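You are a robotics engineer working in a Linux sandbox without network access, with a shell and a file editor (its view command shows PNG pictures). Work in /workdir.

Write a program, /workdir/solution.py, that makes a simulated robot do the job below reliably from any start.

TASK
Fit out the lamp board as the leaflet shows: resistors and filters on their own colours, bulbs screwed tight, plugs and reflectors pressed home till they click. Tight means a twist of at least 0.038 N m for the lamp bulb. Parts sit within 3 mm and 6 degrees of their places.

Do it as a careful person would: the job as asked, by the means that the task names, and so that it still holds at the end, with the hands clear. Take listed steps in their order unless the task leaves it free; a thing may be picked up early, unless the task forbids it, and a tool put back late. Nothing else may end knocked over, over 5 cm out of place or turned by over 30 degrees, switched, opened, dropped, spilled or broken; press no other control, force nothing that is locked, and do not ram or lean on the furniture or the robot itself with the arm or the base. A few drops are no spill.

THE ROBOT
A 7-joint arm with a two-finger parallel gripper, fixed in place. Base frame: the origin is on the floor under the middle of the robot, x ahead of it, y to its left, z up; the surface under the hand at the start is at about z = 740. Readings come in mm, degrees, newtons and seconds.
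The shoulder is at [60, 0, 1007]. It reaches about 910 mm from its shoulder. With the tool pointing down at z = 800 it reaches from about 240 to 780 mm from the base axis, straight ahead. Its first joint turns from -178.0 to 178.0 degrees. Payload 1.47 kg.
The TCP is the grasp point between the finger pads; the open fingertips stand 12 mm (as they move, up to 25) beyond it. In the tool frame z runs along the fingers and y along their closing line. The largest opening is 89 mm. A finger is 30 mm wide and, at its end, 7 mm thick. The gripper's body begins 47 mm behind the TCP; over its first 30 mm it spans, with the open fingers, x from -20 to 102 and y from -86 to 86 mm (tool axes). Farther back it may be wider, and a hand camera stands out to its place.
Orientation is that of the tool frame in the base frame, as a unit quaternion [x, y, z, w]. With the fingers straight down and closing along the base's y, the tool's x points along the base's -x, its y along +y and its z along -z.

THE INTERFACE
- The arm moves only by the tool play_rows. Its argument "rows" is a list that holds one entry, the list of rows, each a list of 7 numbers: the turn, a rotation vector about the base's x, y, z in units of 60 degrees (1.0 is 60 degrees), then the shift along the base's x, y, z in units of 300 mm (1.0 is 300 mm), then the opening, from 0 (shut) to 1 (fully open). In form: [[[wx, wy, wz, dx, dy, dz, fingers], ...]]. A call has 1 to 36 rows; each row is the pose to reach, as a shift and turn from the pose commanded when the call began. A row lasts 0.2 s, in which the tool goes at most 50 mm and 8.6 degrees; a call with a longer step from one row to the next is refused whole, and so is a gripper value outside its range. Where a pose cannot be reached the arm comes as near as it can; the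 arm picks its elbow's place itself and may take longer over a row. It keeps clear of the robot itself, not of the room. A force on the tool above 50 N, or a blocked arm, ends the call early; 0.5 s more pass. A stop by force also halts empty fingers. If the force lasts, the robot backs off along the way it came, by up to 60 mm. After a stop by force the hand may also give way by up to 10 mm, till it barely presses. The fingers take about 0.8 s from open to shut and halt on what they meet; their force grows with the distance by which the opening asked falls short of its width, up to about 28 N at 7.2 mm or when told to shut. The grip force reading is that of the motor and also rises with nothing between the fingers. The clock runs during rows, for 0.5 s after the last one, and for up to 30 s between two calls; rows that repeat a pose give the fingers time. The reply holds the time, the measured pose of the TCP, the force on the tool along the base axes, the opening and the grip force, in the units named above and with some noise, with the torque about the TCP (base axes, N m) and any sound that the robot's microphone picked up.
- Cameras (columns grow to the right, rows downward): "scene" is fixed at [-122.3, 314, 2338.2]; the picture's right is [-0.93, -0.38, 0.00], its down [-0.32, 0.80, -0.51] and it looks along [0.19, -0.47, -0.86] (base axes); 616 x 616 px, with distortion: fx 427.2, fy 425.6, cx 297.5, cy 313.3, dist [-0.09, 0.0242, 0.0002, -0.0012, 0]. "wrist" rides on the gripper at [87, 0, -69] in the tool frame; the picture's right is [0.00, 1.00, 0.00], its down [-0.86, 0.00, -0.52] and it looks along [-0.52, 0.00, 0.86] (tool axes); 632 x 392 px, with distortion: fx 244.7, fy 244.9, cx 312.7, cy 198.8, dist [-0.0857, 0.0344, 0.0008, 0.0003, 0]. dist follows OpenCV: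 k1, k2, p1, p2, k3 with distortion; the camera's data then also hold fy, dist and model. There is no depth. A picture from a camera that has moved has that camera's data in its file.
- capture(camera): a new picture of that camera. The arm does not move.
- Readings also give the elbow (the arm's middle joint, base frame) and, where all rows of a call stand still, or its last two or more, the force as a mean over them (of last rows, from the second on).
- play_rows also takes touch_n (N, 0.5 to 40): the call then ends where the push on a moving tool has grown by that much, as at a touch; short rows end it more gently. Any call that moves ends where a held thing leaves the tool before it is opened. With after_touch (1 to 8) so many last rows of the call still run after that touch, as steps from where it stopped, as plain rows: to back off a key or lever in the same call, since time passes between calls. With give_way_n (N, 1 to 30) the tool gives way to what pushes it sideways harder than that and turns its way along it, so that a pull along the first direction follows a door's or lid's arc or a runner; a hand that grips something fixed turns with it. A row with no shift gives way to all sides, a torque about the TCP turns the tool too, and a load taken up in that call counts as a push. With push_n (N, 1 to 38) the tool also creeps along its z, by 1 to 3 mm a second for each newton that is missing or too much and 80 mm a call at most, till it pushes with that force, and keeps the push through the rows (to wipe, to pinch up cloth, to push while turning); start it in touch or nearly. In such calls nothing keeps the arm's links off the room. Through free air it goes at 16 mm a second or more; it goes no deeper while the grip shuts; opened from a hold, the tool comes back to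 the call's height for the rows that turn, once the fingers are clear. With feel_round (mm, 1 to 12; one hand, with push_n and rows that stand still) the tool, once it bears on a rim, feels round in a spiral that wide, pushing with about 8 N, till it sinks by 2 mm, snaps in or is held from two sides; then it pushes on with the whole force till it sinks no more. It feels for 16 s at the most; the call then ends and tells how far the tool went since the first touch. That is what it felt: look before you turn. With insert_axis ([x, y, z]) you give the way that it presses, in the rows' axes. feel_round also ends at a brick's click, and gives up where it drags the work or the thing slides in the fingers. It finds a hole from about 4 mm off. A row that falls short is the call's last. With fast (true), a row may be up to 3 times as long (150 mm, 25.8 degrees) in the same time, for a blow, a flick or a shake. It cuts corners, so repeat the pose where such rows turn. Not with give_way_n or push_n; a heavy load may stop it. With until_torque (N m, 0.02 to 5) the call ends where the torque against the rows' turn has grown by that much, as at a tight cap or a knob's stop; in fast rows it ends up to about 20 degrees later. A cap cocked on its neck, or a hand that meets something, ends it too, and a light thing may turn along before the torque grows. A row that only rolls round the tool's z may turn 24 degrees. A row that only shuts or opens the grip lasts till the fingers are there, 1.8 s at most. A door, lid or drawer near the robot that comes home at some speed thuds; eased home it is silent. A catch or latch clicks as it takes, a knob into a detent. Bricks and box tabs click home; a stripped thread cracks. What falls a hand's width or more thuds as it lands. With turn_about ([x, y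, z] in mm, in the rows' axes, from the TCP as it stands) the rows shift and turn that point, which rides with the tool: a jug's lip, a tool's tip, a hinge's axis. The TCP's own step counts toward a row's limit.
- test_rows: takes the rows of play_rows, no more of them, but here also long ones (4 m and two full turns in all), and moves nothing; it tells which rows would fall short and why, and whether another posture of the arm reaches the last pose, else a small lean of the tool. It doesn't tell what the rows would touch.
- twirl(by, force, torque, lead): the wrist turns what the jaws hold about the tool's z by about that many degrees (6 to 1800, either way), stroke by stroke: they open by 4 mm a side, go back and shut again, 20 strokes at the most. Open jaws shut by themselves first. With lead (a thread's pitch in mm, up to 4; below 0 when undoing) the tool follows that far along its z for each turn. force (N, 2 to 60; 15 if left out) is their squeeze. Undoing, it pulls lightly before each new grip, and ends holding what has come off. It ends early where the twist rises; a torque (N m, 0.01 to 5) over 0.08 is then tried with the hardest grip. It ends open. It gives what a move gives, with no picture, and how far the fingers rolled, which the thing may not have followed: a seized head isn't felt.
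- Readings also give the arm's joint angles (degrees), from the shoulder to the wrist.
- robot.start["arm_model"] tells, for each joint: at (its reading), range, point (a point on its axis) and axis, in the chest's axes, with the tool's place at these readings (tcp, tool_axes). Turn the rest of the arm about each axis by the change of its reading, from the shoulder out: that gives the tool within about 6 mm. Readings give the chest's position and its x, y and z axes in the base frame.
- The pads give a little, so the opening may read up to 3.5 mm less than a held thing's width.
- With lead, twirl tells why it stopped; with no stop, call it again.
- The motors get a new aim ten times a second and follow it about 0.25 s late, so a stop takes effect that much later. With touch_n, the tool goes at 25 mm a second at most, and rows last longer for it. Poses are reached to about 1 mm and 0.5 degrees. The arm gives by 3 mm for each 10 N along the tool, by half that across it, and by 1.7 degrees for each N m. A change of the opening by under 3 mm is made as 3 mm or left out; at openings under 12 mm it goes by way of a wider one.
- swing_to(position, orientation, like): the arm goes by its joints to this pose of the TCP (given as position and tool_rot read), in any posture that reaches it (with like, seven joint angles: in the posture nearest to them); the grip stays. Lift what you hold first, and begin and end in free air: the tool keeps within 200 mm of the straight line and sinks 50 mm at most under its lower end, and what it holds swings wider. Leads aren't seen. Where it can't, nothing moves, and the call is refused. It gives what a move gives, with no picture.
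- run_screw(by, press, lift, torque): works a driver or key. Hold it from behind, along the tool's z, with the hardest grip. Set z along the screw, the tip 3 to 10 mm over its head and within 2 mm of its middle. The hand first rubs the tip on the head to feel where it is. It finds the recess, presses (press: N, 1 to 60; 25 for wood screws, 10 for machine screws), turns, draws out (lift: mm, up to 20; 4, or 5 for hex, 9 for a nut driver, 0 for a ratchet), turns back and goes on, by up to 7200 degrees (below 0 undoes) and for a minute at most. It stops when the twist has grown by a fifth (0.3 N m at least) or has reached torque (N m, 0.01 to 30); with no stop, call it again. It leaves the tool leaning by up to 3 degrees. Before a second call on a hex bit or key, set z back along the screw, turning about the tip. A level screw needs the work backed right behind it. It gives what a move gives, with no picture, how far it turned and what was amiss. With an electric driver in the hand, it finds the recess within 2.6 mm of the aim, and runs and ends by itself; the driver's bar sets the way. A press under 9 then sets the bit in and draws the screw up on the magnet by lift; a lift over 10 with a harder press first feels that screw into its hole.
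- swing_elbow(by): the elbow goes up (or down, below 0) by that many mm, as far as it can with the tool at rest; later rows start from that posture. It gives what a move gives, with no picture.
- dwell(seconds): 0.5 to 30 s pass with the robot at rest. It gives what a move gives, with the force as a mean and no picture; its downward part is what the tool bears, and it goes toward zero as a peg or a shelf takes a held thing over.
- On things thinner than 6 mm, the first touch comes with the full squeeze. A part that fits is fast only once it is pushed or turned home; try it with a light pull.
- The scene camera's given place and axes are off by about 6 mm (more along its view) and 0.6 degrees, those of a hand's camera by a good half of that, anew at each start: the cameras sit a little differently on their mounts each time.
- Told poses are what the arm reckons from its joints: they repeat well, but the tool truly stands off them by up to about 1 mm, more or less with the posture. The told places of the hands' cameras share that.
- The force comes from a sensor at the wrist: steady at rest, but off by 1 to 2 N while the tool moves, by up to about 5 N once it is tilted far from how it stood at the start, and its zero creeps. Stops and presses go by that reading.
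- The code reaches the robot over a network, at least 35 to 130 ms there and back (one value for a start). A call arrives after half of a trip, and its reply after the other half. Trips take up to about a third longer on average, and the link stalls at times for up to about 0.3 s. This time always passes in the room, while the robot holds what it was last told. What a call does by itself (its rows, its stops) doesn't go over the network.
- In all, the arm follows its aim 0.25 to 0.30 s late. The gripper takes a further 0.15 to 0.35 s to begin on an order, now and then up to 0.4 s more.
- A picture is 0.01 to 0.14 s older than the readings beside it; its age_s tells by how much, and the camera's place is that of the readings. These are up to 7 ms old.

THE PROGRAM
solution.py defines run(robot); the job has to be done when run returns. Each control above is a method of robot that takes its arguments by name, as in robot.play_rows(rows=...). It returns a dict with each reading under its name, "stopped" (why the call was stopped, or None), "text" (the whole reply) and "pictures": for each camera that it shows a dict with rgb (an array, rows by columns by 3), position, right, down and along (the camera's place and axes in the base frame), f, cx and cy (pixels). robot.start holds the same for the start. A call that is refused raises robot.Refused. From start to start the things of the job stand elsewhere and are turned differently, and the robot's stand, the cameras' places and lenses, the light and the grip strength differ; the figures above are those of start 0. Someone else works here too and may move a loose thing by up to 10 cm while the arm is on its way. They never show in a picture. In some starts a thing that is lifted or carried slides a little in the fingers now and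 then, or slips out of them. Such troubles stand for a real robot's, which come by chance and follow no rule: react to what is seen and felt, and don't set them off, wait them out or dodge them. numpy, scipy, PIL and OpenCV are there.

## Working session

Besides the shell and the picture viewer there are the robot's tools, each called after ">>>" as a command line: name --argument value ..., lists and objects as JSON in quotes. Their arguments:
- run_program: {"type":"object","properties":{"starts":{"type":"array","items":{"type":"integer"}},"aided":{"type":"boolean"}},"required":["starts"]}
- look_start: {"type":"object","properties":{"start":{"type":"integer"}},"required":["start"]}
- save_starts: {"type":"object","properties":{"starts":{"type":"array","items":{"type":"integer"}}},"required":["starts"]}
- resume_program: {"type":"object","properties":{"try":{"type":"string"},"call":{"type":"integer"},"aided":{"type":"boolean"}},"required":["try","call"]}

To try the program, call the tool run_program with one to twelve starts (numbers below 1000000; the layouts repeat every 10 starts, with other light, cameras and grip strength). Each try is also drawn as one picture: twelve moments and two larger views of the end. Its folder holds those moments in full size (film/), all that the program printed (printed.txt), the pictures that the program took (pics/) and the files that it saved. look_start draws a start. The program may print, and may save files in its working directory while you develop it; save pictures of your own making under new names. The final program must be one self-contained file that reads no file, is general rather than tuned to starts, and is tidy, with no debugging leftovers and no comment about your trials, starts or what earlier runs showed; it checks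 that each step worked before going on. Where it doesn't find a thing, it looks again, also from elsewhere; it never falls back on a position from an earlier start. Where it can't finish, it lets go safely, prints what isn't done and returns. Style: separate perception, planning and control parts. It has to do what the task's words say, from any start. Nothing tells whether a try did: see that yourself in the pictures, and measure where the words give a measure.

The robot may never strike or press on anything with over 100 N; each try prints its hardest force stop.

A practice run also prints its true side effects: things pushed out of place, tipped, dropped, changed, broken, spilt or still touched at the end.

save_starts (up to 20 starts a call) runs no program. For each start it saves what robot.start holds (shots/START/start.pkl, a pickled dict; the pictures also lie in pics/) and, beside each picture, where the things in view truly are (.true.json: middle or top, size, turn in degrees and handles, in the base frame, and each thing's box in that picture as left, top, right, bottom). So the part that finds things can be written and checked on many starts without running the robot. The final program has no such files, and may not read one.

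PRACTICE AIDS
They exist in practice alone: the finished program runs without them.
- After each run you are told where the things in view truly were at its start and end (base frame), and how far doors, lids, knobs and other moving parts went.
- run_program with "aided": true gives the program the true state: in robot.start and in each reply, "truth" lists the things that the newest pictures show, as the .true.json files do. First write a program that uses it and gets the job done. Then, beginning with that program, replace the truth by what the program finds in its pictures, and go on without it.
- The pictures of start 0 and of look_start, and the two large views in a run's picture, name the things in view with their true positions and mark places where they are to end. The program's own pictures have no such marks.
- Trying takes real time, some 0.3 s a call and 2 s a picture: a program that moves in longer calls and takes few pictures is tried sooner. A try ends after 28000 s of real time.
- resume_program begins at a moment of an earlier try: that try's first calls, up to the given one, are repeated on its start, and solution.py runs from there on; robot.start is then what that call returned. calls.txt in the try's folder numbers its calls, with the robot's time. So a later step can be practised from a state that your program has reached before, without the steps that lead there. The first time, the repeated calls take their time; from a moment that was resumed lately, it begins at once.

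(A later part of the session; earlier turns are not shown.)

```bash
cd /workdir/dev/src; cat 50_bench.py
```

```text
# ======================================================================================
# The job: looking and handling
# ======================================================================================

NOMINAL_TABLE = 740.0
# Places of the camera, each with the hand's lean, that together show the table within reach.
SURVEY = [(470, 0, 1050, 25), (450, -300, 1050, 25), (660, -330, 1020, 31), (640, 0, 1040, 15),
          (660, 330, 1020, 31), (450, 300, 1050, 25)]
HOVER = 45.0


@dataclass
class Held:
    part: Thing
    pose: np.ndarray        # in the tool frame
    grip: Grip
    gap: float              # the opening that it was taken with


@dataclass(frozen=True)
class Fit:
    """How a kind of part goes into its place."""

    lead: float             # how far it goes in while it is held
    sure: float             # the depth that shows it to be in
    push: float             # the force for that
    rest: float             # how far it then has to go till it is home
    aside: float = 0.0      # where to feel the height of the mouth first, if that is needed


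FITS = {BULB: Fit(6.0, 4.0, 5.0, 4.1, aside=8.0), REFLECTOR: Fit(10.0, 6.0, 6.0, 2.0),
        FILTER: Fit(5.5, 3.5, 3.0, 0.0), PLUG: Fit(7.5, 3.5, 13.0, 5.5, aside=6.0)}


class Bench:
    """The arm at the table: keeps the scene up to date, and moves parts about in it."""

    def __init__(self, arm):
        self.arm, self.kinematics = arm, arm.kinematics
        self.scene = self.planner = None
        self.held = None
        self.fitted = {}            # parts on the board, with their poses in the board's frame
        self.board_is_known = True
        self.false_spots = []

    # ---- moving ----

    def travel(self, stance, lift=0.0):
        """Goes over everything to a stance, or to a height above it."""
        end = Stance(moved(stance.pose, lift * UP), stance.joints)
        points, least_height, left_out = whole_skin(round(self.arm.gap)), self.scene.table + 105, []
        if self.held:
            points = np.vstack([points, apply(self.held.pose, self.held.part.kind.corners)])
            least_height, left_out = self.scene.table + 42, [self.held.part]
        relief = Relief(self.scene, *left_out)
        self.arm.follow(self.planner.path(self.arm.stance, end, relief, points, least_height))

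    # ---- looking ----

    def survey(self):
        """Pictures of the whole table, from high up."""
        if self.scene:
            self.arm.rise(max(self.scene.table + 160 - self.arm.pose[2, 3], 0))
        self.arm.open(self.arm.WIDEST)
        views = []
        for x, y, z, lean in SURVEY:
            camera = hand_turn(self.kinematics.azimuth((x, y)), lean) @ frame(rotation=CAMERA_MOUNT[:3, :3])
            pose = moved(camera, (x, y, z)) @ inverse(CAMERA_MOUNT)
            self.arm.swing(Stance(pose, self.kinematics.solve(pose)[0][0]))
            views.append(self.arm.look())
        return views

    def views_of(self, thing, reach, count=2):
        """Pictures of a thing from near by."""
        spots = apply(thing.pose, thing.kind.body if thing.kind.marks is None else thing.kind.marks[:, :3])
        views = []
        for stance in self.planner.viewpoints(spots, self.scene.others(thing), self.arm.stance.joints, reach, count):
            self.travel(stance)
            views.append(self.arm.look())
        return views

    def read_scene(self, views, table):
        board = find_board(views, table)
        self.arm.eye.white = paper_white(views, board)
        calibrate(views, board, [])
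        furniture = [board, *find_racks(views, table, board)]
        leaflet = find_leaflet(views, table, furniture)
        self.scene = Scene(table, board, lane_colours(views, board), *furniture[1:], leaflet,
                           clutter_votes(views, table, furniture + [leaflet]))
        self.scene.parts = find_parts(views, KIT, self.scene, furniture, self.scene.open_ground())
        self.planner = Planner(self.kinematics, self.scene)

    def feel_table(self):
        """The height of the table, felt with the fingertips on a bare place."""
        self.arm.open(24)
        poses = np.array([shift(x, y, self.scene.table + finger_reach(24)) @ hand_turn(0)
                          for x in (400, 360) for y in (0, -100, 100, -200, 200)])
        pose = poses[Relief(self.scene).lift(poses, whole_skin(60), 20).round().argmin()]
        self.travel(Stance(pose, self.kinematics.solve(pose)[0][0]), lift=25)
        if not self.arm.feel(moved(pose, -20 * UP), gentle=26):
            raise Trouble("the table was not felt")
        self.arm.rise(3)
        self.arm.feel(moved(self.arm.pose, -6 * UP))
        return self.arm.pose[2, 3] - finger_reach(self.arm.gap)

    def take_stock(self):
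        """Finds everything, and learns how the camera sits on the hand."""
        views = self.survey()
        self.read_scene(views, NOMINAL_TABLE)
        table = self.feel_table()
        self.arm.open(self.arm.WIDEST)
        self.read_scene(views + self.views_of(self.scene.board, 220, count=4), table)

    @property
    def loose(self):
        return [part for part in self.scene.parts if part not in self.fitted]

    def move_board(self, pose):
        self.scene.board.pose = pose
        for part, place in self.fitted.items():
            part.pose = pose @ place

    def in_view(self):
        """All that may hide something, with a held part where it is now."""
        if self.held:
            self.held.part.pose = self.arm.pose @ self.held.pose
        return self.scene.others()

    def locate_board(self):
        """Measures the board's pose afresh, and gives the pictures."""
        board = self.scene.board
        for _ in range(3):
            views = self.views_of(board, 230)
            others = self.scene.others(board, *self.loose)
            fit = refine(views, board, others, reaches=(4.5, 4.5, 3.0, 2.2))
            if fit.match < 0.5:
                fit = max(fit, find_board(views, self.scene.table), key=lambda fit: fit.match)
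            shifted = distance(fit.pose, board.pose)
            if fit.match > 0.35:
                self.move_board(fit.pose)
            if fit.match > 0.35 and shifted < 15:
                self.board_is_known = True
                return views
        raise Trouble("the board was not found")

    def track_furniture(self, views):
        """Follows the racks, and notes whether the board has moved, where the views show them well."""
        scene = self.scene
        for thing in scene.furniture:
            find = outline_sightings if thing.kind is BULB_RACK else None
            fit = refine(views, thing, scene.others(thing), reaches=(4.5, 4.5, 3.0, 2.2), find=find)
            if fit.match > 0.55 and thing is not scene.board:
                thing.pose = fit.pose
            elif fit.match > 0.55 and distance(fit.pose, thing.pose) > 3:
                self.move_board(fit.pose)
                self.board_is_known = False
        scene.votes = scene.votes + clutter_votes(views, scene.table, scene.others() + [scene.leaflet])

    def find_missing(self, views, ground):
        missing = list(KIT)
        for part in self.scene.parts:
            missing.remove((part.kind, part.colour))
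        for spot in self.false_spots:
            ground = ground & (np.linalg.norm((MAP.points(0) - spot)[..., :2], axis=-1) > 14)
        self.scene.parts += find_parts(views, missing, self.scene, self.scene.others(), ground)

    def examine(self, part):
        """Looks closely at a loose part and round it, and tells whether it is there."""
        scene = self.scene
        self.arm.open(self.arm.WIDEST)
        views, spot = self.views_of(part, 190), part.position
        self.track_furniture(views)
        for near in sorted(self.loose, key=lambda other: distance(other.pose, part.pose)):
            others = scene.others(near)
            if near is not part and (np.linalg.norm(near.position - spot) > 110
                                     or len(best_views(views, near.position, others, 2)) < 2):
                continue
            fit = fit_body(views, near, others)
            if near is part or fit.match < 0.4:
                fit = fit_part(views, near.kind, near.colour, near.position, scene, others)
            if fit.match > LEAST_MATCH:
                near.pose, near.match = fit.pose, fit.match
            elif near is part or fit.match < LEAST_MATCH / 2:
                scene.parts.remove(near)
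        nearby = np.linalg.norm((MAP.points(0) - spot)[..., :2], axis=-1) < 150
        self.find_missing(views, scene.open_ground() & nearby)
        return part in scene.parts

    def search(self, is_thorough):
        """Looks the table over for the parts that are missing."""
        scene = self.scene
        views = self.survey() + self.locate_board()
        scene.plug_rack.pose, scene.bulb_rack.pose = (rack.pose for rack in find_racks(views, scene.table, scene.board))
        for x, y in itertools.product((420, 600, 760), (-400, -200, 0, 200, 400)) if is_thorough else ():
            views += self.views_of(Thing(BULB, "white", shift(x, y, scene.table + 30)), 230, count=1)
        self.track_furniture(views)
        for part in self.loose:
            others = scene.others(part)
            if fit_body(best_views(views, part.position, others, 3) or views, part, others).match < LEAST_MATCH / 2:
                scene.parts.remove(part)
        self.find_missing(views, scene.open_ground())

    def has_moved(self, thing):
        """Whether one picture from here shows that a thing is no longer where it was seen."""
        view, others = self.arm.look(), [other for other in self.in_view() if other is not thing]
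        if len(sightings([view], thing, others, 2.5)[0]) < 20:
            return False
        fit = refine([view], thing, others)
        return fit.match < 0.25 or distance(fit.pose, thing.pose) > 4

    # ---- handling ----

    def check_hold(self):
        if self.arm.gap < self.held.grip.least - 4.5:
            raise Trouble(f"the {self.held.part} is not in the fingers")

    def pick(self, part, transfer):
        """Takes a part up."""
        arm, grip, pose = self.arm, transfer.grip, transfer.pick.pose
        arm.open(transfer.pick.gap)
        self.travel(transfer.pick, lift=HOVER)
        arm.settle(moved(pose, HOVER * UP))
        if not self.planner.has_failed(pose[None]) and self.has_moved(part):
            self.planner.failures.append(pose)
            raise Trouble(f"the {part} has moved")
        self.planner.failures.append(pose)
        tips = np.vstack(finger_pieces(arm.gap)[:2])
        clearance = apply(pose, tips)[:, 2].min() - self.scene.table
        touched = arm.feel(moved(pose, -(clearance + 2.5) * UP) if clearance < 3 else pose)
        if touched and arm.pose[2, 3] > pose[2, 3] + 1.5:
            raise Trouble(f"the fingers met something over the {part}")
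        lying = pose @ transfer.hold
        if touched:
            lying = moved(lying, (apply(arm.pose, tips)[:, 2].min() - self.scene.table) * UP)
            arm.rise(1.0 + finger_reach(grip.least) - finger_reach(arm.gap))
        arm.open(grip.least - 9)
        self.held = Held(part, inverse(arm.pose) @ lying, grip, transfer.pick.gap)
        self.held.pose[1, 3] = transfer.hold[1, 3]
        self.check_hold()
        arm.follow(between(arm.pose, moved(arm.pose, 24 * UP), 3))
        self.check_hold()
        self.planner.failures.pop()

    def carry(self, goal, joints, lift):
        """Brings the held part to a height over a goal, and gives the tool's pose at that goal."""
        stance = Stance(goal @ inverse(self.held.pose), joints)
        self.travel(stance, lift)
        self.check_hold()
        return stance.pose

    def release(self, gap):
        self.in_view()
        self.held = None
        self.arm.open(gap)

    def set_down(self, put, goal):
        """Lowers the held part onto the table."""
        pose = self.carry(goal, put.joints, lift=25)
        self.arm.feel(moved(pose, -4 * UP), gentle=14)
        self.release(max(put.gap, self.arm.gap + 12))
        self.arm.rise(HOVER)

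    def insert(self, put, goal, fit):
        """Feels the held part into its hole, as far as it can go while held, and lets go."""
        arm = self.arm
        pose = self.carry(goal, put.joints, lift=HOVER)
        if covers(self.scene.board, goal[:3, 3]) and self.has_moved(self.scene.board):
            before = self.scene.board.pose
            self.locate_board()
            goal = self.scene.board.pose @ inverse(before) @ goal
            if distance(before, self.scene.board.pose) > 8:
                raise Trouble("the board has moved")
            pose = self.carry(goal, put.joints, lift=HOVER)
        mouth = nominal = pose[2, 3] + fit.lead

        def touch(offset):
            """The height at which the part bears, this far aside of its goal."""
            aim = moved(pose, goal[:3, :3] @ (*offset, 0))
            over = moved(aim, (max(mouth + 3.5, arm.pose[2, 3]) - aim[2, 3]) * UP)
            arm.follow([moved(arm.pose, (over - arm.pose)[2, 3] * UP), over])
            arm.settle(over)
            arm.feel(moved(aim, (mouth - nominal - 3) * UP), gentle=fit.lead + 10)
            self.check_hold()
            if arm.pose[2, 3] > nominal + 9:
                raise Trouble(f"the {self.held.part} met something over its place")
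            return arm.pose[2, 3]

        if fit.aside:
            mouth = touch((0, fit.aside))
        offsets, heights = [(0, 0), *circle(1.8, 6)[:, :2], *circle(3.5, 12)[:, :2]], []
        for offset in offsets:
            heights.append(touch(offset))
            mouth = max(mouth, heights[-1])
            if mouth - heights[-1] < fit.sure <= mouth - min(heights):
                touch(offsets[int(np.argmin(heights))])
            if mouth - arm.pose[2, 3] > 0.8:
                arm.press(fit.push, mouth - fit.lead)
            if mouth - arm.pose[2, 3] >= fit.sure:
                part, sunk = self.held.part, mouth - arm.pose[2, 3]
                self.release(put.gap)
                part.pose = moved(goal, (fit.lead - sunk) * UP)
                arm.rise(HOVER)
                return
        raise Trouble(f"the {self.held.part} did not go into its place")

    def push(self, start, end):
        """Pushes along the table with shut fingers."""
        self.planner.failures.append(start.pose)
        self.arm.open(0)
        self.travel(start, lift=HOVER)
        self.arm.settle(moved(start.pose, HOVER * UP))
        if not self.arm.feel(start.pose):
            self.arm.feel(end.pose, gentle=0, touch=8.0)
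        self.arm.rise(HOVER)

    def recover(self):
        """After trouble: gets the hand empty and into free air."""
        arm, held = self.arm, self.held
        if held and arm.gap < held.grip.least - 4.5:
            self.release(max(held.gap, arm.opening))
            held.part.pose = frame(self.scene.floor(held.part.position) + 8 * UP) @ turn("x", 90)
        arm.play(arm.rows([moved(arm.pose, 30 * UP)], 10))
        if self.held:
            self.in_view()
            put = self.planner.best_put(held.part.kind, held.grip, held.pose[None], np.zeros(1),
                                        self.planner.lay_bys(held.part), Relief(self.scene, held.part))
            self.set_down(*put[1:3])
        self.board_is_known = False
```

```bash
cd /workdir/dev/src; cat 20_view.py 22_fit.py 24_find.py
```

```text
# ======================================================================================
# Perception: pictures
# ======================================================================================

@dataclass
class Eye:
    """What has been learnt about the wrist camera."""

    correction: np.ndarray = field(default_factory=frame)     # from its told to its true pose
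    white: np.ndarray = field(default_factory=lambda: np.full(3, 200.0))


def disc(radius):
    return cv2.getStructuringElement(cv2.MORPH_ELLIPSE, (2 * radius + 1, 2 * radius + 1))


def sample(image, pixels):
    """The image at an array of pixel positions of any shape."""
    flat = np.asarray(pixels, np.float32).reshape(-1, 2)
    rows = np.resize(flat, (len(flat) // 1000 + 1, 1000, 2))
    values = cv2.remap(image, rows, None, cv2.INTER_LINEAR, borderMode=cv2.BORDER_REPLICATE)
    return values.reshape(-1, *image.shape[2:])[:len(flat)].reshape(pixels.shape[:-1] + image.shape[2:])


def fill_hull(image, pixels, value):
    hull = cv2.convexHull(np.round(np.clip(pixels, -3000, 3000)).astype(np.int32))
    cv2.fillConvexPoly(image, hull, value)


def in_sight(origin, points, things):
    """Which of the points no thing hides from an eye at the origin."""
    middles = np.vstack([apply(thing.pose, thing.kind.boxes[0]) for thing in things]) - origin
    halves = np.vstack([thing.kind.boxes[1] for thing in things])
    axes = np.array([thing.pose[:3, :3] for thing in things for _ in thing.kind.pieces])
    rays = points - origin
    grazing = np.sqrt(np.maximum(np.sum(middles ** 2 - halves ** 2, axis=1), 0))
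    ray, box = np.nonzero(unit(rays) @ middles.T > grazing)
    way = np.einsum("ki,kij->kj", rays[ray], axes[box]) + 1e-9
    middle = np.einsum("ki,kij->kj", middles, axes)[box] / way
    half = np.abs(halves[box] / way)
    enter, leave = (middle - half).max(1), (middle + half).min(1)
    return np.bincount(ray[(enter < leave) & (enter < 0.99)], minlength=len(rays)) == 0


class View:
    """One wrist picture and the place that it was taken from."""

    def __init__(self, picture, gap, eye):
        axes = np.array([picture["right"], picture["down"], picture["along"]], float).T
        self.told = frame(picture["position"], Rotation.from_matrix(axes).as_matrix())
        self.rgb, self.gap, self.eye = picture["rgb"], gap, eye
        self.focal = np.array([picture["f"], picture.get("fy", picture["f"])])
        self.centre = np.array([picture["cx"], picture["cy"]])
        self.distortion = picture.get("dist", np.zeros(5))
        self.develop()

    def develop(self):
        """Works out all that depends on what is known of the camera."""
        self.pose = self.told @ self.eye.correction
        self.colours = cv2.GaussianBlur(self.rgb.astype(np.float32), (0, 0), 0.6)
        self.colours /= self.eye.white.astype(np.float32)
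        self.images = {}
        covered = np.zeros(self.rgb.shape[:2], np.uint8)
        for piece in finger_pieces(self.gap):
            fill_hull(covered, self.project(apply(self.told @ inverse(CAMERA_MOUNT), piece)), 1)
        covered[[0, -1]] = covered[:, [0, -1]] = covered[-22:] = 1
        self.open = 1 - cv2.dilate(covered, disc(4)).astype(np.float32)

    @property
    def origin(self):
        return self.pose[:3, 3]

    def project(self, points):
        local = (points - self.origin) @ self.pose[:3, :3]
        depth = np.maximum(local[..., 2], 1.0)
        x, y = np.clip(local[..., 0] / depth, -3, 3), np.clip(local[..., 1] / depth, -3, 3)
        k1, k2, p1, p2, k3 = self.distortion
        r = x * x + y * y
        gain = 1 + r * (k1 + r * (k2 + r * k3))
        return self.centre + self.focal * np.stack([x * gain + 2 * p1 * x * y + p2 * (r + 2 * x * x),
                                                    y * gain + 2 * p2 * x * y + p1 * (r + 2 * y * y)], -1)

    def read(self, name, points):
        """One of the images that likeness() makes, at these points of the room."""
        if name not in self.images:
            self.images[name] = likeness(self.colours, name)
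        return sample(self.images[name], self.project(points))

    def sees(self, points, things=()):
        """Which of the points are in the picture and hidden by neither the hand nor the things."""
        seen = sample(self.open, self.project(points)) > 0.5
        if things:
            seen[seen] = in_sight(self.origin, points[seen], things)
        return seen

    def sees_plainly(self, points, things):
        """Like sees(), but leaves out what lies against the board's print, holders or dark sides."""
        seen = self.sees(points, things)
        for board in (thing for thing in things if thing.kind is BOARD):
            start, ends = apply(inverse(board.pose), self.origin), apply(inverse(board.pose), points)
            top, foot = (start + (ends - start) * (level - start[2]) / (ends - start)[..., 2:] for level in (0, -32))
            on_top, on_foot = (np.all(np.abs(spots[..., :2]) < BOARD.body.max(0)[:2] + margin, axis=-1)
                               for spots, margin in ((top, -1), (foot, 2)))
            seen &= ~np.where(on_top, is_printed(top), on_foot)
        return seen

    def outline(self, corners, count):
        """Points on the silhouette of a convex piece, and the outward directions there."""
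        loop = corners[cv2.convexHull(self.project(corners).astype(np.float32), returnPoints=False)[:, 0]]
        edges = np.roll(loop, -1, 0) - loop
        normals = np.cross(edges, unit(loop - self.origin))
        lengths = np.linalg.norm(normals, axis=1) + 1e-9
        ends = np.cumsum(lengths)
        steps = (np.arange(count) + 0.5) * ends[-1] / count
        index = np.searchsorted(ends, steps)
        points = loop[index] + edges[index] * (1 - (ends[index] - steps) / lengths[index])[:, None]
        normals = unit(normals[index])
        return points, normals * np.sign(np.sum(normals * (points - corners.mean(0))))


def likeness(colours, name):
    """An image that is higher on the named colour than around it, by about 1 or more.

    The name "foreign" marks all that has not the colour of the table.
    """
    red, green, blue = cv2.split(colours)
    darkest, brightest = cv2.min(cv2.min(red, green), blue), cv2.max(cv2.max(red, green), blue)
    if name == "red":
        return np.clip((red - green - 0.8 * np.abs(green - blue)) / (0.1 + 0.2 * red), 0, 1.3)
    if name == "green":
        return np.clip((green - cv2.max(red, blue)) / (0.05 + 0.16 * green), 0, 1.3)
    if name == "blue":
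        return np.clip((blue - cv2.max(red, green)) / (0.07 + 0.2 * blue), 0, 1.3)
    if name == "black":
        return np.clip((0.62 - brightest - 2 * np.maximum(blue - red - 0.04, 0)) / 0.25, -0.3, 1.4)
    if name == "wood":
        return np.clip((green - blue) / (0.02 + 0.2 * green), 0, 1.2) * (red < 1.5 * green) * (red > green)
    if name == "white":
        return darkest / 0.08
    if name == "colours":
        return colours
    if name == "bright line":
        return np.minimum(cv2.morphologyEx(darkest, cv2.MORPH_TOPHAT, disc(4)) / 0.2, 1)
    if name == "dark line":
        return np.minimum(cv2.morphologyEx(darkest, cv2.MORPH_BLACKHAT, disc(5)) / 0.3, 1)
    red, green, blue = cv2.split(cv2.GaussianBlur(colours, (0, 0), 2.0))
    grey = (green < 0.64) & (blue > 0.985 * green)
    return (grey | (np.abs(red / green - 1.015) > 0.075) | (blue > 1.04 * green)).astype(np.float32)


# ======================================================================================
# Perception: fitting a thing's pose to pictures
# ======================================================================================

ON_LEVEL = [0, 1, 5]            # the shifts and turns that a fit may make
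UPRIGHT = [0, 1, 2, 5]
FREE = [0, 1, 2, 3, 4, 5]


def outline_sightings(view, thing, others, reach):
    """Where the picture shows the thing's silhouette.

    Gives the points that should show, the normals of the planes in which the camera sees them,
    how far off these planes they are seen, and how clearly (0 to 1).
    """
    points, normals = view.outline(apply(thing.pose, thing.kind.body), 48)
    shown = view.sees_plainly(points + 2 * normals, others) & view.sees(points - 2 * normals, others)
    points, normals = points[shown], normals[shown]
    steps = np.linspace(-reach, reach, 21)
    lines = points[:, None] + normals[:, None] * steps[:, None]

    def fall(name, width):
        inner, outer = view.read(name, np.array([lines - width * normals[:, None], lines + width * normals[:, None]]))
        return inner - outer

    contrast = np.clip(fall(thing.colour, 1.8), 0, 1)
    sharpness = np.linalg.norm(fall("colours", 0.6), axis=-1) * contrast
    weights = np.maximum(sharpness - 0.6 * sharpness.max(1, keepdims=True, initial=0), 0) + 1e-9
    weights /= weights.sum(1, keepdims=True)
    return points, normals, weights @ steps, np.minimum(np.sum(weights * contrast, 1) / 0.6, 1)


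def mark_sightings(view, thing, others, reach):
    """Where the picture shows the lines on the thing; gives the same as outline_sightings."""
    points = apply(thing.pose, thing.kind.marks[:, :3])
    across = thing.kind.marks[:, 3:] @ thing.pose[:3, :3].T
    reach += 3.5
    shown = view.sees(points + reach * across, others) & view.sees(points - reach * across, others)
    points, across = points[shown], across[shown]
    steps = np.linspace(-reach, reach, 41)
    profiles = view.read("white", points[:, None] + across[:, None] * steps[:, None])
    profiles *= 1 if thing.kind is REFLECTOR else -1
    ground = np.maximum(profiles[:, :14].min(1), profiles[:, -14:].min(1))[:, None]
    if thing.kind is not REFLECTOR:
        ground = np.maximum(profiles[:, :3].mean(1), profiles[:, -3:].mean(1))[:, None]
    peaks = (profiles - ground).max(1, keepdims=True, initial=1e-6)
    weights = np.maximum(profiles - ground - 0.25 * peaks, 0) + 1e-9
    normals = unit(np.cross(np.cross(across, thing.pose[:3, 2]), points - view.origin))
    offsets = weights @ steps / weights.sum(1) * np.sum(normals * across, 1)
    return points, normals, offsets, np.clip(peaks[:, 0] / 1.2 - 0.3, 0, 1)


def sightings(views, thing, others, reach, find=None):
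    find = find or (outline_sightings if thing.kind.marks is None else mark_sightings)
    return [np.concatenate(column) for column in zip(*(find(view, thing, others, reach) for view in views))]


def leverage(points, normals, centre):
    """How far the points move along their normals for each shift, and each turn about centre."""
    return np.hstack([normals, np.radians(np.cross(points - centre, normals))])


def robust_solution(matrix, offsets, clearness, scale):
    """The damped least-squares step that makes up the offsets, with outliers weighted down."""
    step = np.zeros(matrix.shape[1])
    for _ in range(5):
        weighted = matrix.T * clearness / (1 + ((offsets - matrix @ step) / scale) ** 2)
        step = np.linalg.solve(weighted @ matrix + 0.03 * np.eye(len(step)), weighted @ offsets)
    return step


def nudged(pose, step):
    """The pose after a shift along and a turn about the base axes through its own origin."""
    return frame(pose[:3, 3] + step[:3], twist(step)[:3, :3] @ pose[:3, :3])


def refine(views, thing, others, freedom=ON_LEVEL, reaches=(4.5, 3.0, 2.2), find=None):
    """A copy of the thing with its pose fitted to the views, and its match set."""
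    fitted = thing.at(thing.pose)
    for reach in reaches:
        points, normals, offsets, clearness = sightings(views, fitted, others, reach, find)
        step = np.zeros(6)
        step[freedom] = robust_solution(leverage(points, normals, fitted.position)[:, freedom],
                                        offsets, clearness, reach / 3)
        fitted.pose = nudged(fitted.pose, step)
    _, _, offsets, clearness = sightings(views, fitted, others, 2.5, find)
    fitted.match = float(np.sum(clearness * np.exp(-(offsets / 1.6) ** 2)) / max(len(offsets) + 4, 24))
    return fitted


def calibrate(views, board, others):
    """Finds the camera's true pose on the hand and the board's pose from views of its print.

    The board's height is taken as it is given.
    """
    eye = views[0].eye
    for reach in (4.5, 4.5, 3.0, 2.0, 2.0):
        rows, offsets, clearness = [], [], []
        for view in views:
            points, normals, offset, clear = mark_sightings(view, board, others, reach)
            rows.append(np.hstack([leverage(points, normals, board.position)[:, ON_LEVEL],
                                   -leverage(points, normals, view.origin) @ np.kron(np.eye(2), view.pose[:3, :3])]))
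            offsets.append(offset)
            clearness.append(clear)
        step = robust_solution(np.vstack(rows), np.concatenate(offsets), np.concatenate(clearness), reach / 4)
        board.pose = nudged(board.pose, np.array([step[0], step[1], 0, 0, 0, step[2]]))
        eye.correction = eye.correction @ twist(step[3:])
        for view in views:
            view.develop()


# ======================================================================================
# Perception: the board, the racks and the clutter
# ======================================================================================

class Grid:
    """Square cells over the part of the table that the arm can work on."""

    LOW, HIGH = np.array([150.0, -640.0]), np.array([990.0, 640.0])

    def __init__(self, cell):
        self.cell = cell
        self.shape = tuple(((self.HIGH - self.LOW) / cell).astype(int)[::-1])

    def points(self, height):
        rows, columns = np.indices(self.shape)
        return np.dstack([self.LOW + self.cell * np.dstack([columns, rows]), np.broadcast_to(height, self.shape)])

    def pixels(self, points):
        return (points[..., :2] - self.LOW) / self.cell


MAP = Grid(3.0)


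def mosaic(views, name, points, things=()):
    """The mean of an image over the views that see each point; a lone view counts for less."""
    total, count = np.zeros(points.shape[:-1]), np.zeros(points.shape[:-1])
    for view in views:
        seen = view.sees_plainly(points, things)
        total[seen] += view.read(name, points[seen])
        count += seen
    return (total / (count + 0.3)).astype(np.float32)


def best_overlay(image, spots, weights, yaws):
    """The level pose at which the weighted spots cover the most of a mosaic."""
    half = int(np.linalg.norm(spots, axis=1).max() / MAP.cell) + 1
    best = (-np.inf, None)
    for yaw in yaws:
        kernel = np.zeros((2 * half + 1, 2 * half + 1), np.float32)
        cells = np.round(apply(turn("z", yaw), spots) / MAP.cell).astype(int) + half
        np.add.at(kernel, (cells[:, 1], cells[:, 0]), weights)
        _, score, _, cell = cv2.minMaxLoc(cv2.filter2D(image, -1, kernel, borderType=cv2.BORDER_CONSTANT))
        if score > best[0]:
            best = (score, shift(*(MAP.LOW + MAP.cell * np.array(cell)), 0) @ turn("z", yaw))
    return best[1]


def find_board(views, table, others=()):
    top = table - BOARD.body[:, 2].min()
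    ink = cv2.GaussianBlur(mosaic(views, "dark line", MAP.points(top)), (0, 0), 0.8)
    points, across = BOARD.marks[:, :3], BOARD.marks[:, 3:]
    pose = best_overlay(ink, np.vstack([points, points + 7 * across, points - 7 * across]),
                        np.repeat([1, -0.5, -0.5], len(points)), np.arange(0, 360, 3))
    return refine(views, Thing(BOARD, "white", moved(pose, top * UP)), others, reaches=(4.5, 4.5, 3.0))


def paper_white(views, board):
    """The colour that the board's blank paper has in the pictures."""
    blank = apply(board.pose, line_marks((-37, 37), range(-80, 20, 10), (1, 0))[:, :3])
    return np.median(np.vstack([sample(view.rgb, view.project(blank[view.sees(blank)])) for view in views]), 0)


def lane_colours(views, board):
    """The colour of each lane, read from the rings round the lamp holders."""
    rings = np.array([apply(board.pose, circle(RING_RADIUS, 24) + (x, LAMP_Y, 0)) for x in LANES])
    shares = {colour: mosaic(views, colour, rings).mean(1) for colour in COLOURS}
    return max(itertools.permutations(COLOURS),
               key=lambda order: sum(shares[colour][lane] for lane, colour in enumerate(order)))


def find_rack(views, kind, table, others):
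    top = table - kind.body[:, 2].min()
    points = MAP.points(top)
    wood = mosaic(views, "wood", points)
    for other in others:
        if other.kind in (BOARD, PLUG_RACK, BULB_RACK):
            wood[covers(other, points, 4.0)] = 0
    half = kind.body.max(0)
    spots = line_marks(np.arange(-141, 142, 3), np.arange(-141, 142, 3), (1, 0))[:, :3]
    outside = (np.abs(spots) - half)[:, :2].max(1)
    near = outside < 16
    pose = best_overlay(wood - 0.5, spots[near], np.where(outside[near] < 0, 1.0, -1.0), np.arange(0, 90, 3))
    fits = [refine(views, Thing(kind, "wood", moved(pose, top * UP) @ turn("z", yaw)), others,
                   reaches=(12, 8, 4, 3), find=outline_sightings) for yaw in (0, 90)]
    if kind.marks is not None:
        fits = [refine(views, fit, others) for fit in fits]
    return max(fits, key=lambda fit: fit.match)


def covers(thing, points, margin=0.0):
    """Which points lie over or under the body of a level thing."""
    local, body = apply(inverse(thing.pose), points)[..., :2], thing.kind.body[:, :2]
    return np.all((local > body.min(0) - margin) & (local < body.max(0) + margin), axis=-1)


def find_racks(views, table, board):
    """The plug rack and the bulb rack."""
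    pairs = []
    for kinds in itertools.permutations((PLUG_RACK, BULB_RACK)):
        first = find_rack(views, kinds[0], table, [board])
        pairs.append({rack.kind: rack for rack in (first, find_rack(views, kinds[1], table, [board, first]))})
    best = max(pairs, key=lambda pair: sum(rack.match for rack in pair.values()))
    return best[PLUG_RACK], best[BULB_RACK]


def find_leaflet(views, table, others):
    """The leaflet, from the straight line of its foot, which has print behind it."""
    lines = cv2.GaussianBlur(mosaic(views, "dark line", MAP.points(table), others), (0, 0), 0.7)
    spots = line_marks((0, -8, 40, 60, 80), np.arange(-208, 209, 4), (1, 0))[:, :3]
    weights = np.repeat([1, -1, 0.15, 0.15, 0.15], len(spots) // 5)
    pose = best_overlay(lines, spots, weights, np.arange(-45, 45.5, 1.0))
    return Thing(LEAFLET, "white", moved(pose, table * UP))


def clutter_votes(views, table, things):
    """A map that is positive where the views show something else than the bare table."""
    points = MAP.points(table)
    return sum(view.sees(points, things) * np.where(view.read("foreign", points) > 0.5, 1, -2) for view in views)
```

```bash
cd /workdir/dev/src; cat 26_parts.py 30_kin.py 32_relief.py
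```

```text
# ======================================================================================
# Perception: the parts
# ======================================================================================

KIT = ([(REFLECTOR, "white")] * 3 + [(kind, colour) for colour in COLOURS for kind in (FILTER, PLUG)]
       + [(PLUG, "black")] * 3 + [(BULB, "white")] * 3)
LEAST_MATCH = 0.33


@dataclass
class Scene:
    """All that is known of the table and what is on it."""

    table: float
    board: Thing
    lanes: tuple
    plug_rack: Thing
    bulb_rack: Thing
    leaflet: Thing
    votes: np.ndarray       # for clutter, on the map
    parts: list = field(default_factory=list)

    @property
    def furniture(self):
        return [self.board, self.plug_rack, self.bulb_rack]

    @property
    def clutter(self):
        """A map of the wide patches where neither the bare table nor the kit has been seen."""
        points = MAP.points(self.table)
        kit = np.any([covers(thing, points, 12.0) for thing in self.furniture + [self.leaflet]], axis=0)
        return cv2.morphologyEx(((self.votes >= 0) & ~kit).astype(np.uint8), cv2.MORPH_OPEN, disc(9)) > 0

    def others(self, *left_out):
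        return [thing for thing in self.furniture + self.parts if thing not in left_out]

    def floor(self, points):
        """The points on the tops under these points."""
        heights = np.full(points.shape[:-1], self.table)
        for thing in self.furniture:
            heights[covers(thing, points)] = thing.position[2]
        return np.concatenate([points[..., :2], heights[..., None]], -1)

    def seats(self):
        """The poses of plugs that stand in the rack."""
        return [self.plug_rack.pose @ shift(x, y, PLUG.body[:, 2].max()) @ turn("z", 90) for x, y in RACK_SEATS]

    def sockets(self):
        """The poses of plugs that are home in the board."""
        return [self.board.pose @ shift(x, y, PLUG.body[:, 2].max()) @ turn("z", 90)
                for y in (RESISTOR_Y, LINK_Y) for x in LANES]

    def open_ground(self):
        """A map of where parts may lie."""
        points = MAP.points(self.table)
        return ((cv2.dilate(self.clutter.astype(np.uint8), disc(4)) == 0) & ~covers(self.leaflet, points, 3.0)
                & (points[..., 0] > 280) & (np.hypot(points[..., 0], points[..., 1]) < 920))


def best_views(views, point, others, count):
    """The views that show a point from nearest and steepest."""
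    def coarseness(view):
        way = view.origin - point
        return np.linalg.norm(way) ** 3 / way[2] ** 2
    return sorted((view for view in views if view.sees(point[None], others)[0]), key=coarseness)[:count]


def best_shift(views, thing, others):
    """How well the thing's silhouette can be laid on edges by a small level shift, and that pose."""
    shifts = line_marks(np.arange(-10, 11, 2.5), np.arange(-10, 11, 2.5), (1, 0))[:, :3]
    total, count = np.zeros(len(shifts)), 5 * len(views)
    for view in views:
        points, normals = view.outline(apply(thing.pose, thing.kind.body), 28)
        points = points + shifts[:, None]
        shown = view.sees_plainly(points + 1.8 * normals, others)
        inner, outer = view.read(thing.colour, np.array([points - 1.8 * normals, points + 1.8 * normals]))
        total += np.sum(np.clip(inner - outer, -0.5, 0.9) * shown, axis=1)
        count += shown.sum(1)
    scores = total / count
    return scores.max(), moved(thing.pose, shifts[scores.argmax()])


def fullness(views, thing, others):
    """The share of the thing's silhouette that is filled with its colour."""
    filled = []
    for view in views:
        points, normals = view.outline(apply(thing.pose, thing.kind.body), 24)
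        inner = np.vstack([thing.position + share * (points - thing.position) for share in (0.3, 0.55, 0.8)])
        inner = inner[view.sees(inner, others)]
        ground = np.median(view.read(thing.colour, points + 3 * normals))
        filled.extend(np.clip((view.read(thing.colour, inner) - ground) / 0.3, 0, 1) * (view.read("wood", inner) < 0.8))
    return float(np.mean(filled)) if filled else 0.0


def plainness(views, plug, others):
    """The share of a plug's faces that shows one even shade of its colour, and the mark on its top."""
    total, count = 0.0, 1.0
    for view, axis, side in itertools.product(views, range(3), (-1, 1)):
        spans = [[side * half] if k == axis else np.linspace(2.6 - half, half - 2.6, 5)
                 for k, half in enumerate(PLUG.boxes[1][0])]
        face = np.array(list(itertools.product(*spans)))
        points = apply(plug.pose, face)
        facing = side * unit(view.origin - points[12]) @ plug.pose[:3, axis]
        shown = view.sees(points, others) & ((axis != 2) | (np.abs(face[:, 1]) > 5))
        if facing < 0.2 or shown.sum() < 4:
            continue
        colours = view.read("colours", points[shown])
        shade = np.median(colours, axis=0)
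        even = np.exp(-(np.linalg.norm(colours - shade, axis=1) / (0.05 + 0.16 * shade.max())) ** 2)
        scores = even * np.clip(view.read(plug.colour, points[shown]) / 0.3, 0, 1)
        total, count = total + facing * scores.sum(), count + facing * len(scores)
        if axis == 2 and side > 0 and facing > 0.4:
            mark = points[[7, 12, 17]]
            bright = view.read("colours", mark[view.sees(mark, others)]).min(1) - shade.min()
            total, count = total + 3 * facing * np.clip(bright / 0.1, 0, 1).sum(), count + 3 * facing * len(bright)
    return total / count


def fit_body(views, thing, others, freedom=ON_LEVEL, reaches=(4.5, 3.0, 2.2)):
    fitted = refine(views, thing, others, freedom, reaches)
    if thing.kind is PLUG:
        ends = [fitted.at(fitted.pose @ turn("x", half_turn)) for half_turn in (0, 180)]
        fitted.match *= max(plainness(views, end, others) for end in ends)
    elif thing.kind is not REFLECTOR:
        fitted.match *= fullness(views, fitted, others)
    return fitted


def tail_evidence(views, thing, others):
    """How clearly the pictures show a part's pins or screw where its pose puts them, 0 to 1."""
    total, count = 0.0, 6
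    for view, piece in itertools.product(views, thing.kind.pieces[1:]):
        middle, radius = piece.mean(0), np.ptp(piece[:, 0]) / 2
        axis = apply(thing.pose, middle + np.linspace(-4, 3, 6)[:, None] * UP)
        body = cv2.convexHull(view.project(apply(thing.pose, thing.kind.body)).astype(np.float32))
        shown = view.sees(axis, others)
        shown &= [cv2.pointPolygonTest(body, pixel, True) < -1.5 for pixel in view.project(axis).tolist()]
        across = unit(np.cross(thing.pose[:3, 2], axis[0] - view.origin))
        profiles = view.read("white", axis[shown, None] + np.linspace(-1, 1, 9)[:, None] * (radius + 2.5) * across)
        total += np.minimum(np.abs(np.diff(profiles, 2)).mean(1) / 0.7, 1).sum()
        count += shown.sum()
    return total / count


def fit_part(views, kind, colour, spot, scene, others, may_lean=True):
    """The best pose of a part that lies near a spot."""
    spot = scene.floor(spot)
    views = best_views(views, spot + 14 * UP, others, 3)
    if not views:
        return Thing(kind, colour, frame(spot), 0.0)

    def best_of(about_x, about_y, height=None):
        rest = turn("x", about_x) @ turn("y", about_y)
        height = height or -apply(rest, kind.corners)[:, 2].min()
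        span = 1 if kind.round and about_x % 180 == 0 else 180 if kind is PLUG and about_x % 90 == 0 else 360
        tries = [best_shift(views, Thing(kind, colour, shift(*spot + height * UP) @ turn("z", yaw) @ rest), others)
                 for yaw in range(0, span, 15)]
        return Thing(kind, colour, max(tries, key=lambda attempt: attempt[0])[1])

    def is_propped(fit):
        corners = apply(fit.pose, kind.corners)
        return ((corners - scene.floor(corners))[:, 2].min() > -5 and corners[:, 2].min() < spot[2] + 5
                and any(covers(other, corners, 5.0).any() for other in others))

    def merit(fit):
        if kind in (PLUG, BULB):
            return fit.match + 0.25 * tail_evidence(views, fit, others)
        return fit.match + 0.1 * (fit.tilt < 1)

    def right_way_round(fit):
        flipped = fit.at(fit.pose @ turn("x", 180), fit.match)
        if kind not in (PLUG, BULB):
            return fit
        if fit.tilt < 1:
            holes = scene.seats() + scene.sockets()
            return fit if kind is BULB or any(distance(fit.pose, hole) < 9 for hole in holes) else flipped
        return max(fit, fit_body(views, flipped, others) if kind is BULB else flipped, key=merit)

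    fits = [fit_body(views, best_of(*rest), others) for rest in kind.rests
            if kind is not BULB or rest[0] == 90 or covers(scene.bulb_rack, spot)]
    best = max(map(right_way_round, fits), key=merit)
    if may_lean and kind is not REFLECTOR and len(views) > 1 and best.match < 0.5:
        starts = fits + [best_of(tilt, 0) for tilt in (35, 60, 120, 145) if kind is PLUG]
        leaning = [right_way_round(fit_body(views, start, others, FREE, (6, 5, 4, 3, 3, 2.2))) for start in starts]
        best = max([best] + [fit for fit in leaning if merit(fit) > merit(best) + 0.12 and is_propped(fit)], key=merit)
    return best


def capsule_map(views, points, others):
    """A mosaic of how much each place looks like a bulb: pale, and darker on all sides."""
    total, count = np.zeros(MAP.shape, np.float32), np.full(MAP.shape, 0.3, np.float32)
    core, surround = [(-6, 0), (0, 0), (6, 0)], [(-20, 0), (20, 0), (-7, -11), (7, -11), (-7, 11), (7, 11)]
    for view in views:
        flat = cv2.GaussianBlur(view.read("white", points), (0, 0), 0.5)
        best = np.zeros_like(flat)
        for yaw in range(0, 180, 20):
            shifted = [cv2.warpAffine(flat, np.c_[np.eye(2), turn("z", yaw)[:2, :2] @ spot / MAP.cell], MAP.shape[::-1])
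                       for spot in core + surround]
            best = np.maximum(best, np.mean(shifted[:3], 0) - np.max(shifted[3:], 0))
        weight = view.sees_plainly(points, others) * unit(view.origin - points)[..., 2] ** 4
        total += weight * np.minimum(best, 1.5) * (view.read("wood", points) < 0.8)
        count += weight
    return total / count


def likely_spots(views, kind, colour, scene, others, ground):
    """The places on the ground where the views show something of a part's look."""
    floor = scene.floor(MAP.points(0))
    if kind is REFLECTOR:
        ring = cv2.circle(np.zeros((21, 21), np.float32), (10, 10), 7, 1.0)
        image = cv2.filter2D(mosaic(views, "bright line", floor + 52 * UP), -1, ring / ring.sum()) / 0.18
    elif kind is BULB:
        image = cv2.GaussianBlur(capsule_map(views, floor + 11 * UP, others), (0, 0), 0.7) / 0.25
    else:
        image = np.clip(mosaic(views, colour, floor + 11 * UP, others), 0, 1)
        image = cv2.GaussianBlur(image, (0, 0), 4.0 if kind is FILTER else 2.0) / 0.45
    image *= ground
    found = (image >= cv2.dilate(image, disc(4))) & (image > 1)
    return floor[found][np.argsort(-image[found])[:9]]


def overlap(a, b):
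    """Whether two parts are too near each other to be two things."""
    return distance(a.pose, b.pose) < 0.9 * (a.kind.boxes[1][0].min() + b.kind.boxes[1][0].min()) or any(
        np.all(np.abs(apply(inverse(p.pose), q.position)) < p.kind.boxes[1][0] + 2) for p, q in ((a, b), (b, a)))


def find_parts(views, wanted, scene, others, ground):
    """As many of the wanted (kind, colour) parts as the views show on the ground."""
    wanted, found = list(wanted), []
    for colour, is_reflector in dict.fromkeys((colour, kind is REFLECTOR) for kind, colour in wanted):
        fits = []
        for kind in dict.fromkeys(k for k, c in wanted if c == colour and (k is REFLECTOR) == is_reflector):
            for spot in likely_spots(views, kind, colour, scene, others + found, ground):
                if is_reflector:
                    fits.append(refine(views, Thing(kind, colour, shift(*spot + 26 * UP)), others))
                else:
                    fits.append(fit_part(views, kind, colour, spot, scene, others + found, may_lean=False))
        for fit in sorted(fits, key=lambda fit: -fit.match):
            parts = [thing for thing in others + found if thing not in scene.furniture]
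            if fit.match > LEAST_MATCH and (fit.kind, colour) in wanted and not any(overlap(fit, part) for part in parts):
                wanted.remove((fit.kind, colour))
                found.append(fit)
    return found

# ======================================================================================
# Planning: kinematics
# ======================================================================================

class Kinematics:
    """The arm's chain, from the model that the robot gives. Works on many postures at once."""

    MARGIN = 9.0            # kept to the joints' ends
    LEAST_ELBOW = 38.0      # the arm counts as stretched below this bend
    LEAST_WRIST = 14.0      # the wrist is nearly singular below this bend

    def __init__(self, start):
        model = start["arm_model"]
        chest = frame(start["chest position"], np.array(start["chest axes"], float).T)
        self.at = np.array(model["at"], float)
        self.points = apply(chest, model["point"])
        self.axes = unit(model["axis"]) @ chest[:3, :3].T
        tool_axes = Rotation.from_matrix(np.array(model["tool_axes"], float).T).as_matrix()
        self.tool = chest @ frame(model["tcp"], tool_axes)
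        self.low, self.high = np.array(model["range"], float).T + [[self.MARGIN], [-self.MARGIN]]
        self.low[3], self.low[5] = self.LEAST_ELBOW, self.LEAST_WRIST
        self.cross = np.array([np.cross(np.eye(3), axis) for axis in self.axes])

    def azimuth(self, position):
        return heading(np.asarray(position)[:2] - self.points[0, :2])

    def forward(self, joints):
        """Tool poses, and a point on and the direction of each joint's axis."""
        angles = np.radians(np.atleast_2d(joints) - self.at)[:, :, None, None]
        turns = (np.eye(3) + np.sin(angles) * self.cross
                 + (1 - np.cos(angles)) * (self.cross @ self.cross))
        links = np.tile(np.eye(4), (len(turns), 7, 1, 1))
        links[..., :3, :3] = turns
        links[..., :3, 3] = self.points - np.einsum("nkij,kj->nki", turns, self.points)
        for k in range(1, 7):
            links[:, k] = links[:, k - 1] @ links[:, k]
        points = np.einsum("nkij,kj->nki", links[..., :3, :3], self.points) + links[..., :3, 3]
        axes = np.einsum("nkij,kj->nki", links[..., :3, :3], self.axes)
        return links[:, 6] @ self.tool, points, axes

    def solve(self, poses, seed=None):
        """Elbow-up postures for tool poses, and which of them the arm can take."""
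        poses = np.asarray(poses, float).reshape(-1, 4, 4)
        if seed is None:
            joints = np.tile([0.0, 25.0, 0.0, 95.0, 0.0, 60.0, 0.0], (len(poses), 1))
            wrist = poses[:, :3, 3] - 200 * poses[:, :3, 2] - self.points[0]
            joints[:, 0] = np.degrees(np.arctan2(wrist[:, 1], wrist[:, 0]))
            spin = np.swapaxes(self.forward(joints)[0][:, :3, :3], 1, 2) @ poses[:, :3, :3]
            joints[:, 6] = np.degrees(np.arctan2(spin[:, 1, 0] - spin[:, 0, 1],
                                                 spin[:, 0, 0] + spin[:, 1, 1]))
        else:
            joints = np.array(np.broadcast_to(seed, (len(poses), 7)), float)
        for _ in range(30):
            tools, points, axes = self.forward(joints)
            turns = poses[:, :3, :3] @ np.swapaxes(tools[:, :3, :3], 1, 2)
            error = np.hstack([(poses[:, :3, 3] - tools[:, :3, 3]) / 300,
                               Rotation.from_matrix(turns).as_rotvec()])
            if np.abs(error).max() < 2e-4:
                break
            jacobian = np.concatenate([np.cross(axes, tools[:, None, :3, 3] - points) / 300, axes], 2)
            jacobian[:, 2] = 0
            gram = np.swapaxes(jacobian, 1, 2) @ jacobian + 5e-4 * np.eye(6)
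            step = (jacobian @ np.linalg.solve(gram, error[..., None]))[..., 0]
            joints += np.degrees(step / np.maximum(np.abs(step).max(1, keepdims=True) / 0.4, 1))
            joints[:, 3] = np.maximum(joints[:, 3], self.LEAST_ELBOW - 5)
            joints[:, 5] = np.maximum(joints[:, 5], self.LEAST_WRIST - 5)
        if seed is None:
            joints[:, 6] = wrap(joints[:, 6])
        within = np.all((joints >= self.low) & (joints <= self.high), axis=1)
        return joints, within & (np.abs(error).max(1) < 2e-3)



# ======================================================================================
# Planning: room for the hand
# ======================================================================================

def skin(piece, spacing):
    """Points along the edges, and across the faces, of a convex piece."""
    edges = {tuple(sorted(edge)) for face in ConvexHull(piece).simplices
             for edge in itertools.combinations(face, 2)}
    points = np.vstack([piece] + [np.linspace(piece[a], piece[b], int(np.linalg.norm(piece[a] - piece[b]) / spacing) + 2)
                                  for a, b in edges])
    return points[np.unique(np.round(points / spacing), axis=0, return_index=True)[1]]


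@lru_cache(maxsize=None)
def hand_skin(gap):
    """The pads, the rest of the fingers and the hand's body as points, each with its margin."""
    pieces = hand_pieces(gap)
    return [(np.vstack([skin(piece, spacing) for piece in group]), margin)
            for group, spacing, margin in ((pieces[:2], 3.0, 0), (pieces[2:6], 7.0, 2), (pieces[6:], 16.0, 7))]


def whole_skin(gap):
    return np.vstack([points for points, _ in hand_skin(gap)])


class Relief:
    """A height map of the table. What is clear of it can also go straight up and down there."""

    GRID = Grid(1.0)
    AMPLE = 6               # more room than this counts for no more
    WIDEST = 20

    def __init__(self, scene, *left_out):
        self.table = scene.table
        clutter = scene.clutter & (MAP.points(0)[..., 0] > 300)
        depth = MAP.cell * cv2.distanceTransform(clutter.astype(np.uint8), cv2.DIST_L2, 3)
        heights = np.where(clutter, scene.table + 75 + 2 * np.minimum(depth, 60), 0).astype(np.float32)
        heights = cv2.resize(heights, self.GRID.shape[::-1], interpolation=cv2.INTER_NEAREST)
        self.unknown = cv2.dilate(heights, disc(8)) > 0
        pieces = [apply(thing.pose, piece) for thing in scene.others(*left_out) + [scene.leaflet]
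                  for piece in thing.kind.pieces]
        things = np.zeros_like(heights)
        for piece in sorted(pieces, key=lambda corners: corners[:, 2].max()):
            fill_hull(things, self.GRID.pixels(piece), float(piece[:, 2].max()))
        self.layers = [np.maximum(heights, things)]
        for room in range(self.WIDEST):
            self.layers.append(cv2.dilate(self.layers[-1], np.ones((3, 3)) if room % 3 == 1 else disc(1)) + 0.7)

    def locate(self, poses, points):
        """The cells under the points at each of the poses, and the points' heights."""
        placed = poses[:, :3, :3].astype(np.float32) @ points.T.astype(np.float32)
        placed += (poses[:, :3, 3] - (*self.GRID.LOW - 0.5, 0)).astype(np.float32)[..., None]
        rows, columns = (np.clip(placed[:, 1 - k].astype(np.int32), 0, self.GRID.shape[k] - 1) for k in (0, 1))
        return rows * self.GRID.shape[1] + columns, placed[:, 2]

    def lift(self, poses, points, room):
        """How far each pose has to rise for the points to have that much room."""
        cells, heights = self.locate(poses, points)
        return (np.maximum(self.layers[room].take(cells), self.table + room) - heights).max(1)

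    def room(self, poses, skins):
        """The room round skins at each of the poses, up to AMPLE; -1 where they collide."""
        room = np.full(len(poses), self.AMPLE)
        for points, margin in skins:
            free = np.flatnonzero(room >= 0)
            cells, heights = self.locate(poses[free], points)
            room[free[heights.min(1, initial=np.inf) < self.table + 1 + margin]] = -1
            for level in range(self.AMPLE, -1, -1):
                tight = np.flatnonzero(room[free] == level)
                room[free[tight]] -= np.any(self.layers[level + margin].take(cells[tight]) > heights[tight], axis=1)
        return room

    def overhangs(self, poses, gap):
        """At which poses the hand is over clutter, whose height is only a guess."""
        return self.unknown.take(self.locate(poses, hand_skin(gap)[-1][0])[0]).any(1)

    def clears_arm(self, joint_points):
        """For each posture, whether the forearm and the wrist stand clear."""
        spots = np.linspace(joint_points[:, 3], joint_points[:, 5], 5, axis=1)
        poses = np.tile(np.eye(4), (spots.size // 3, 1, 1))
        poses[:, :3, 3] = spots.reshape(-1, 3)
        underside = drum((0, -66), (35, -56), (62, -25))
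        return (self.lift(poses, underside, 8).reshape(len(spots), -1) < 0).all(1)
```

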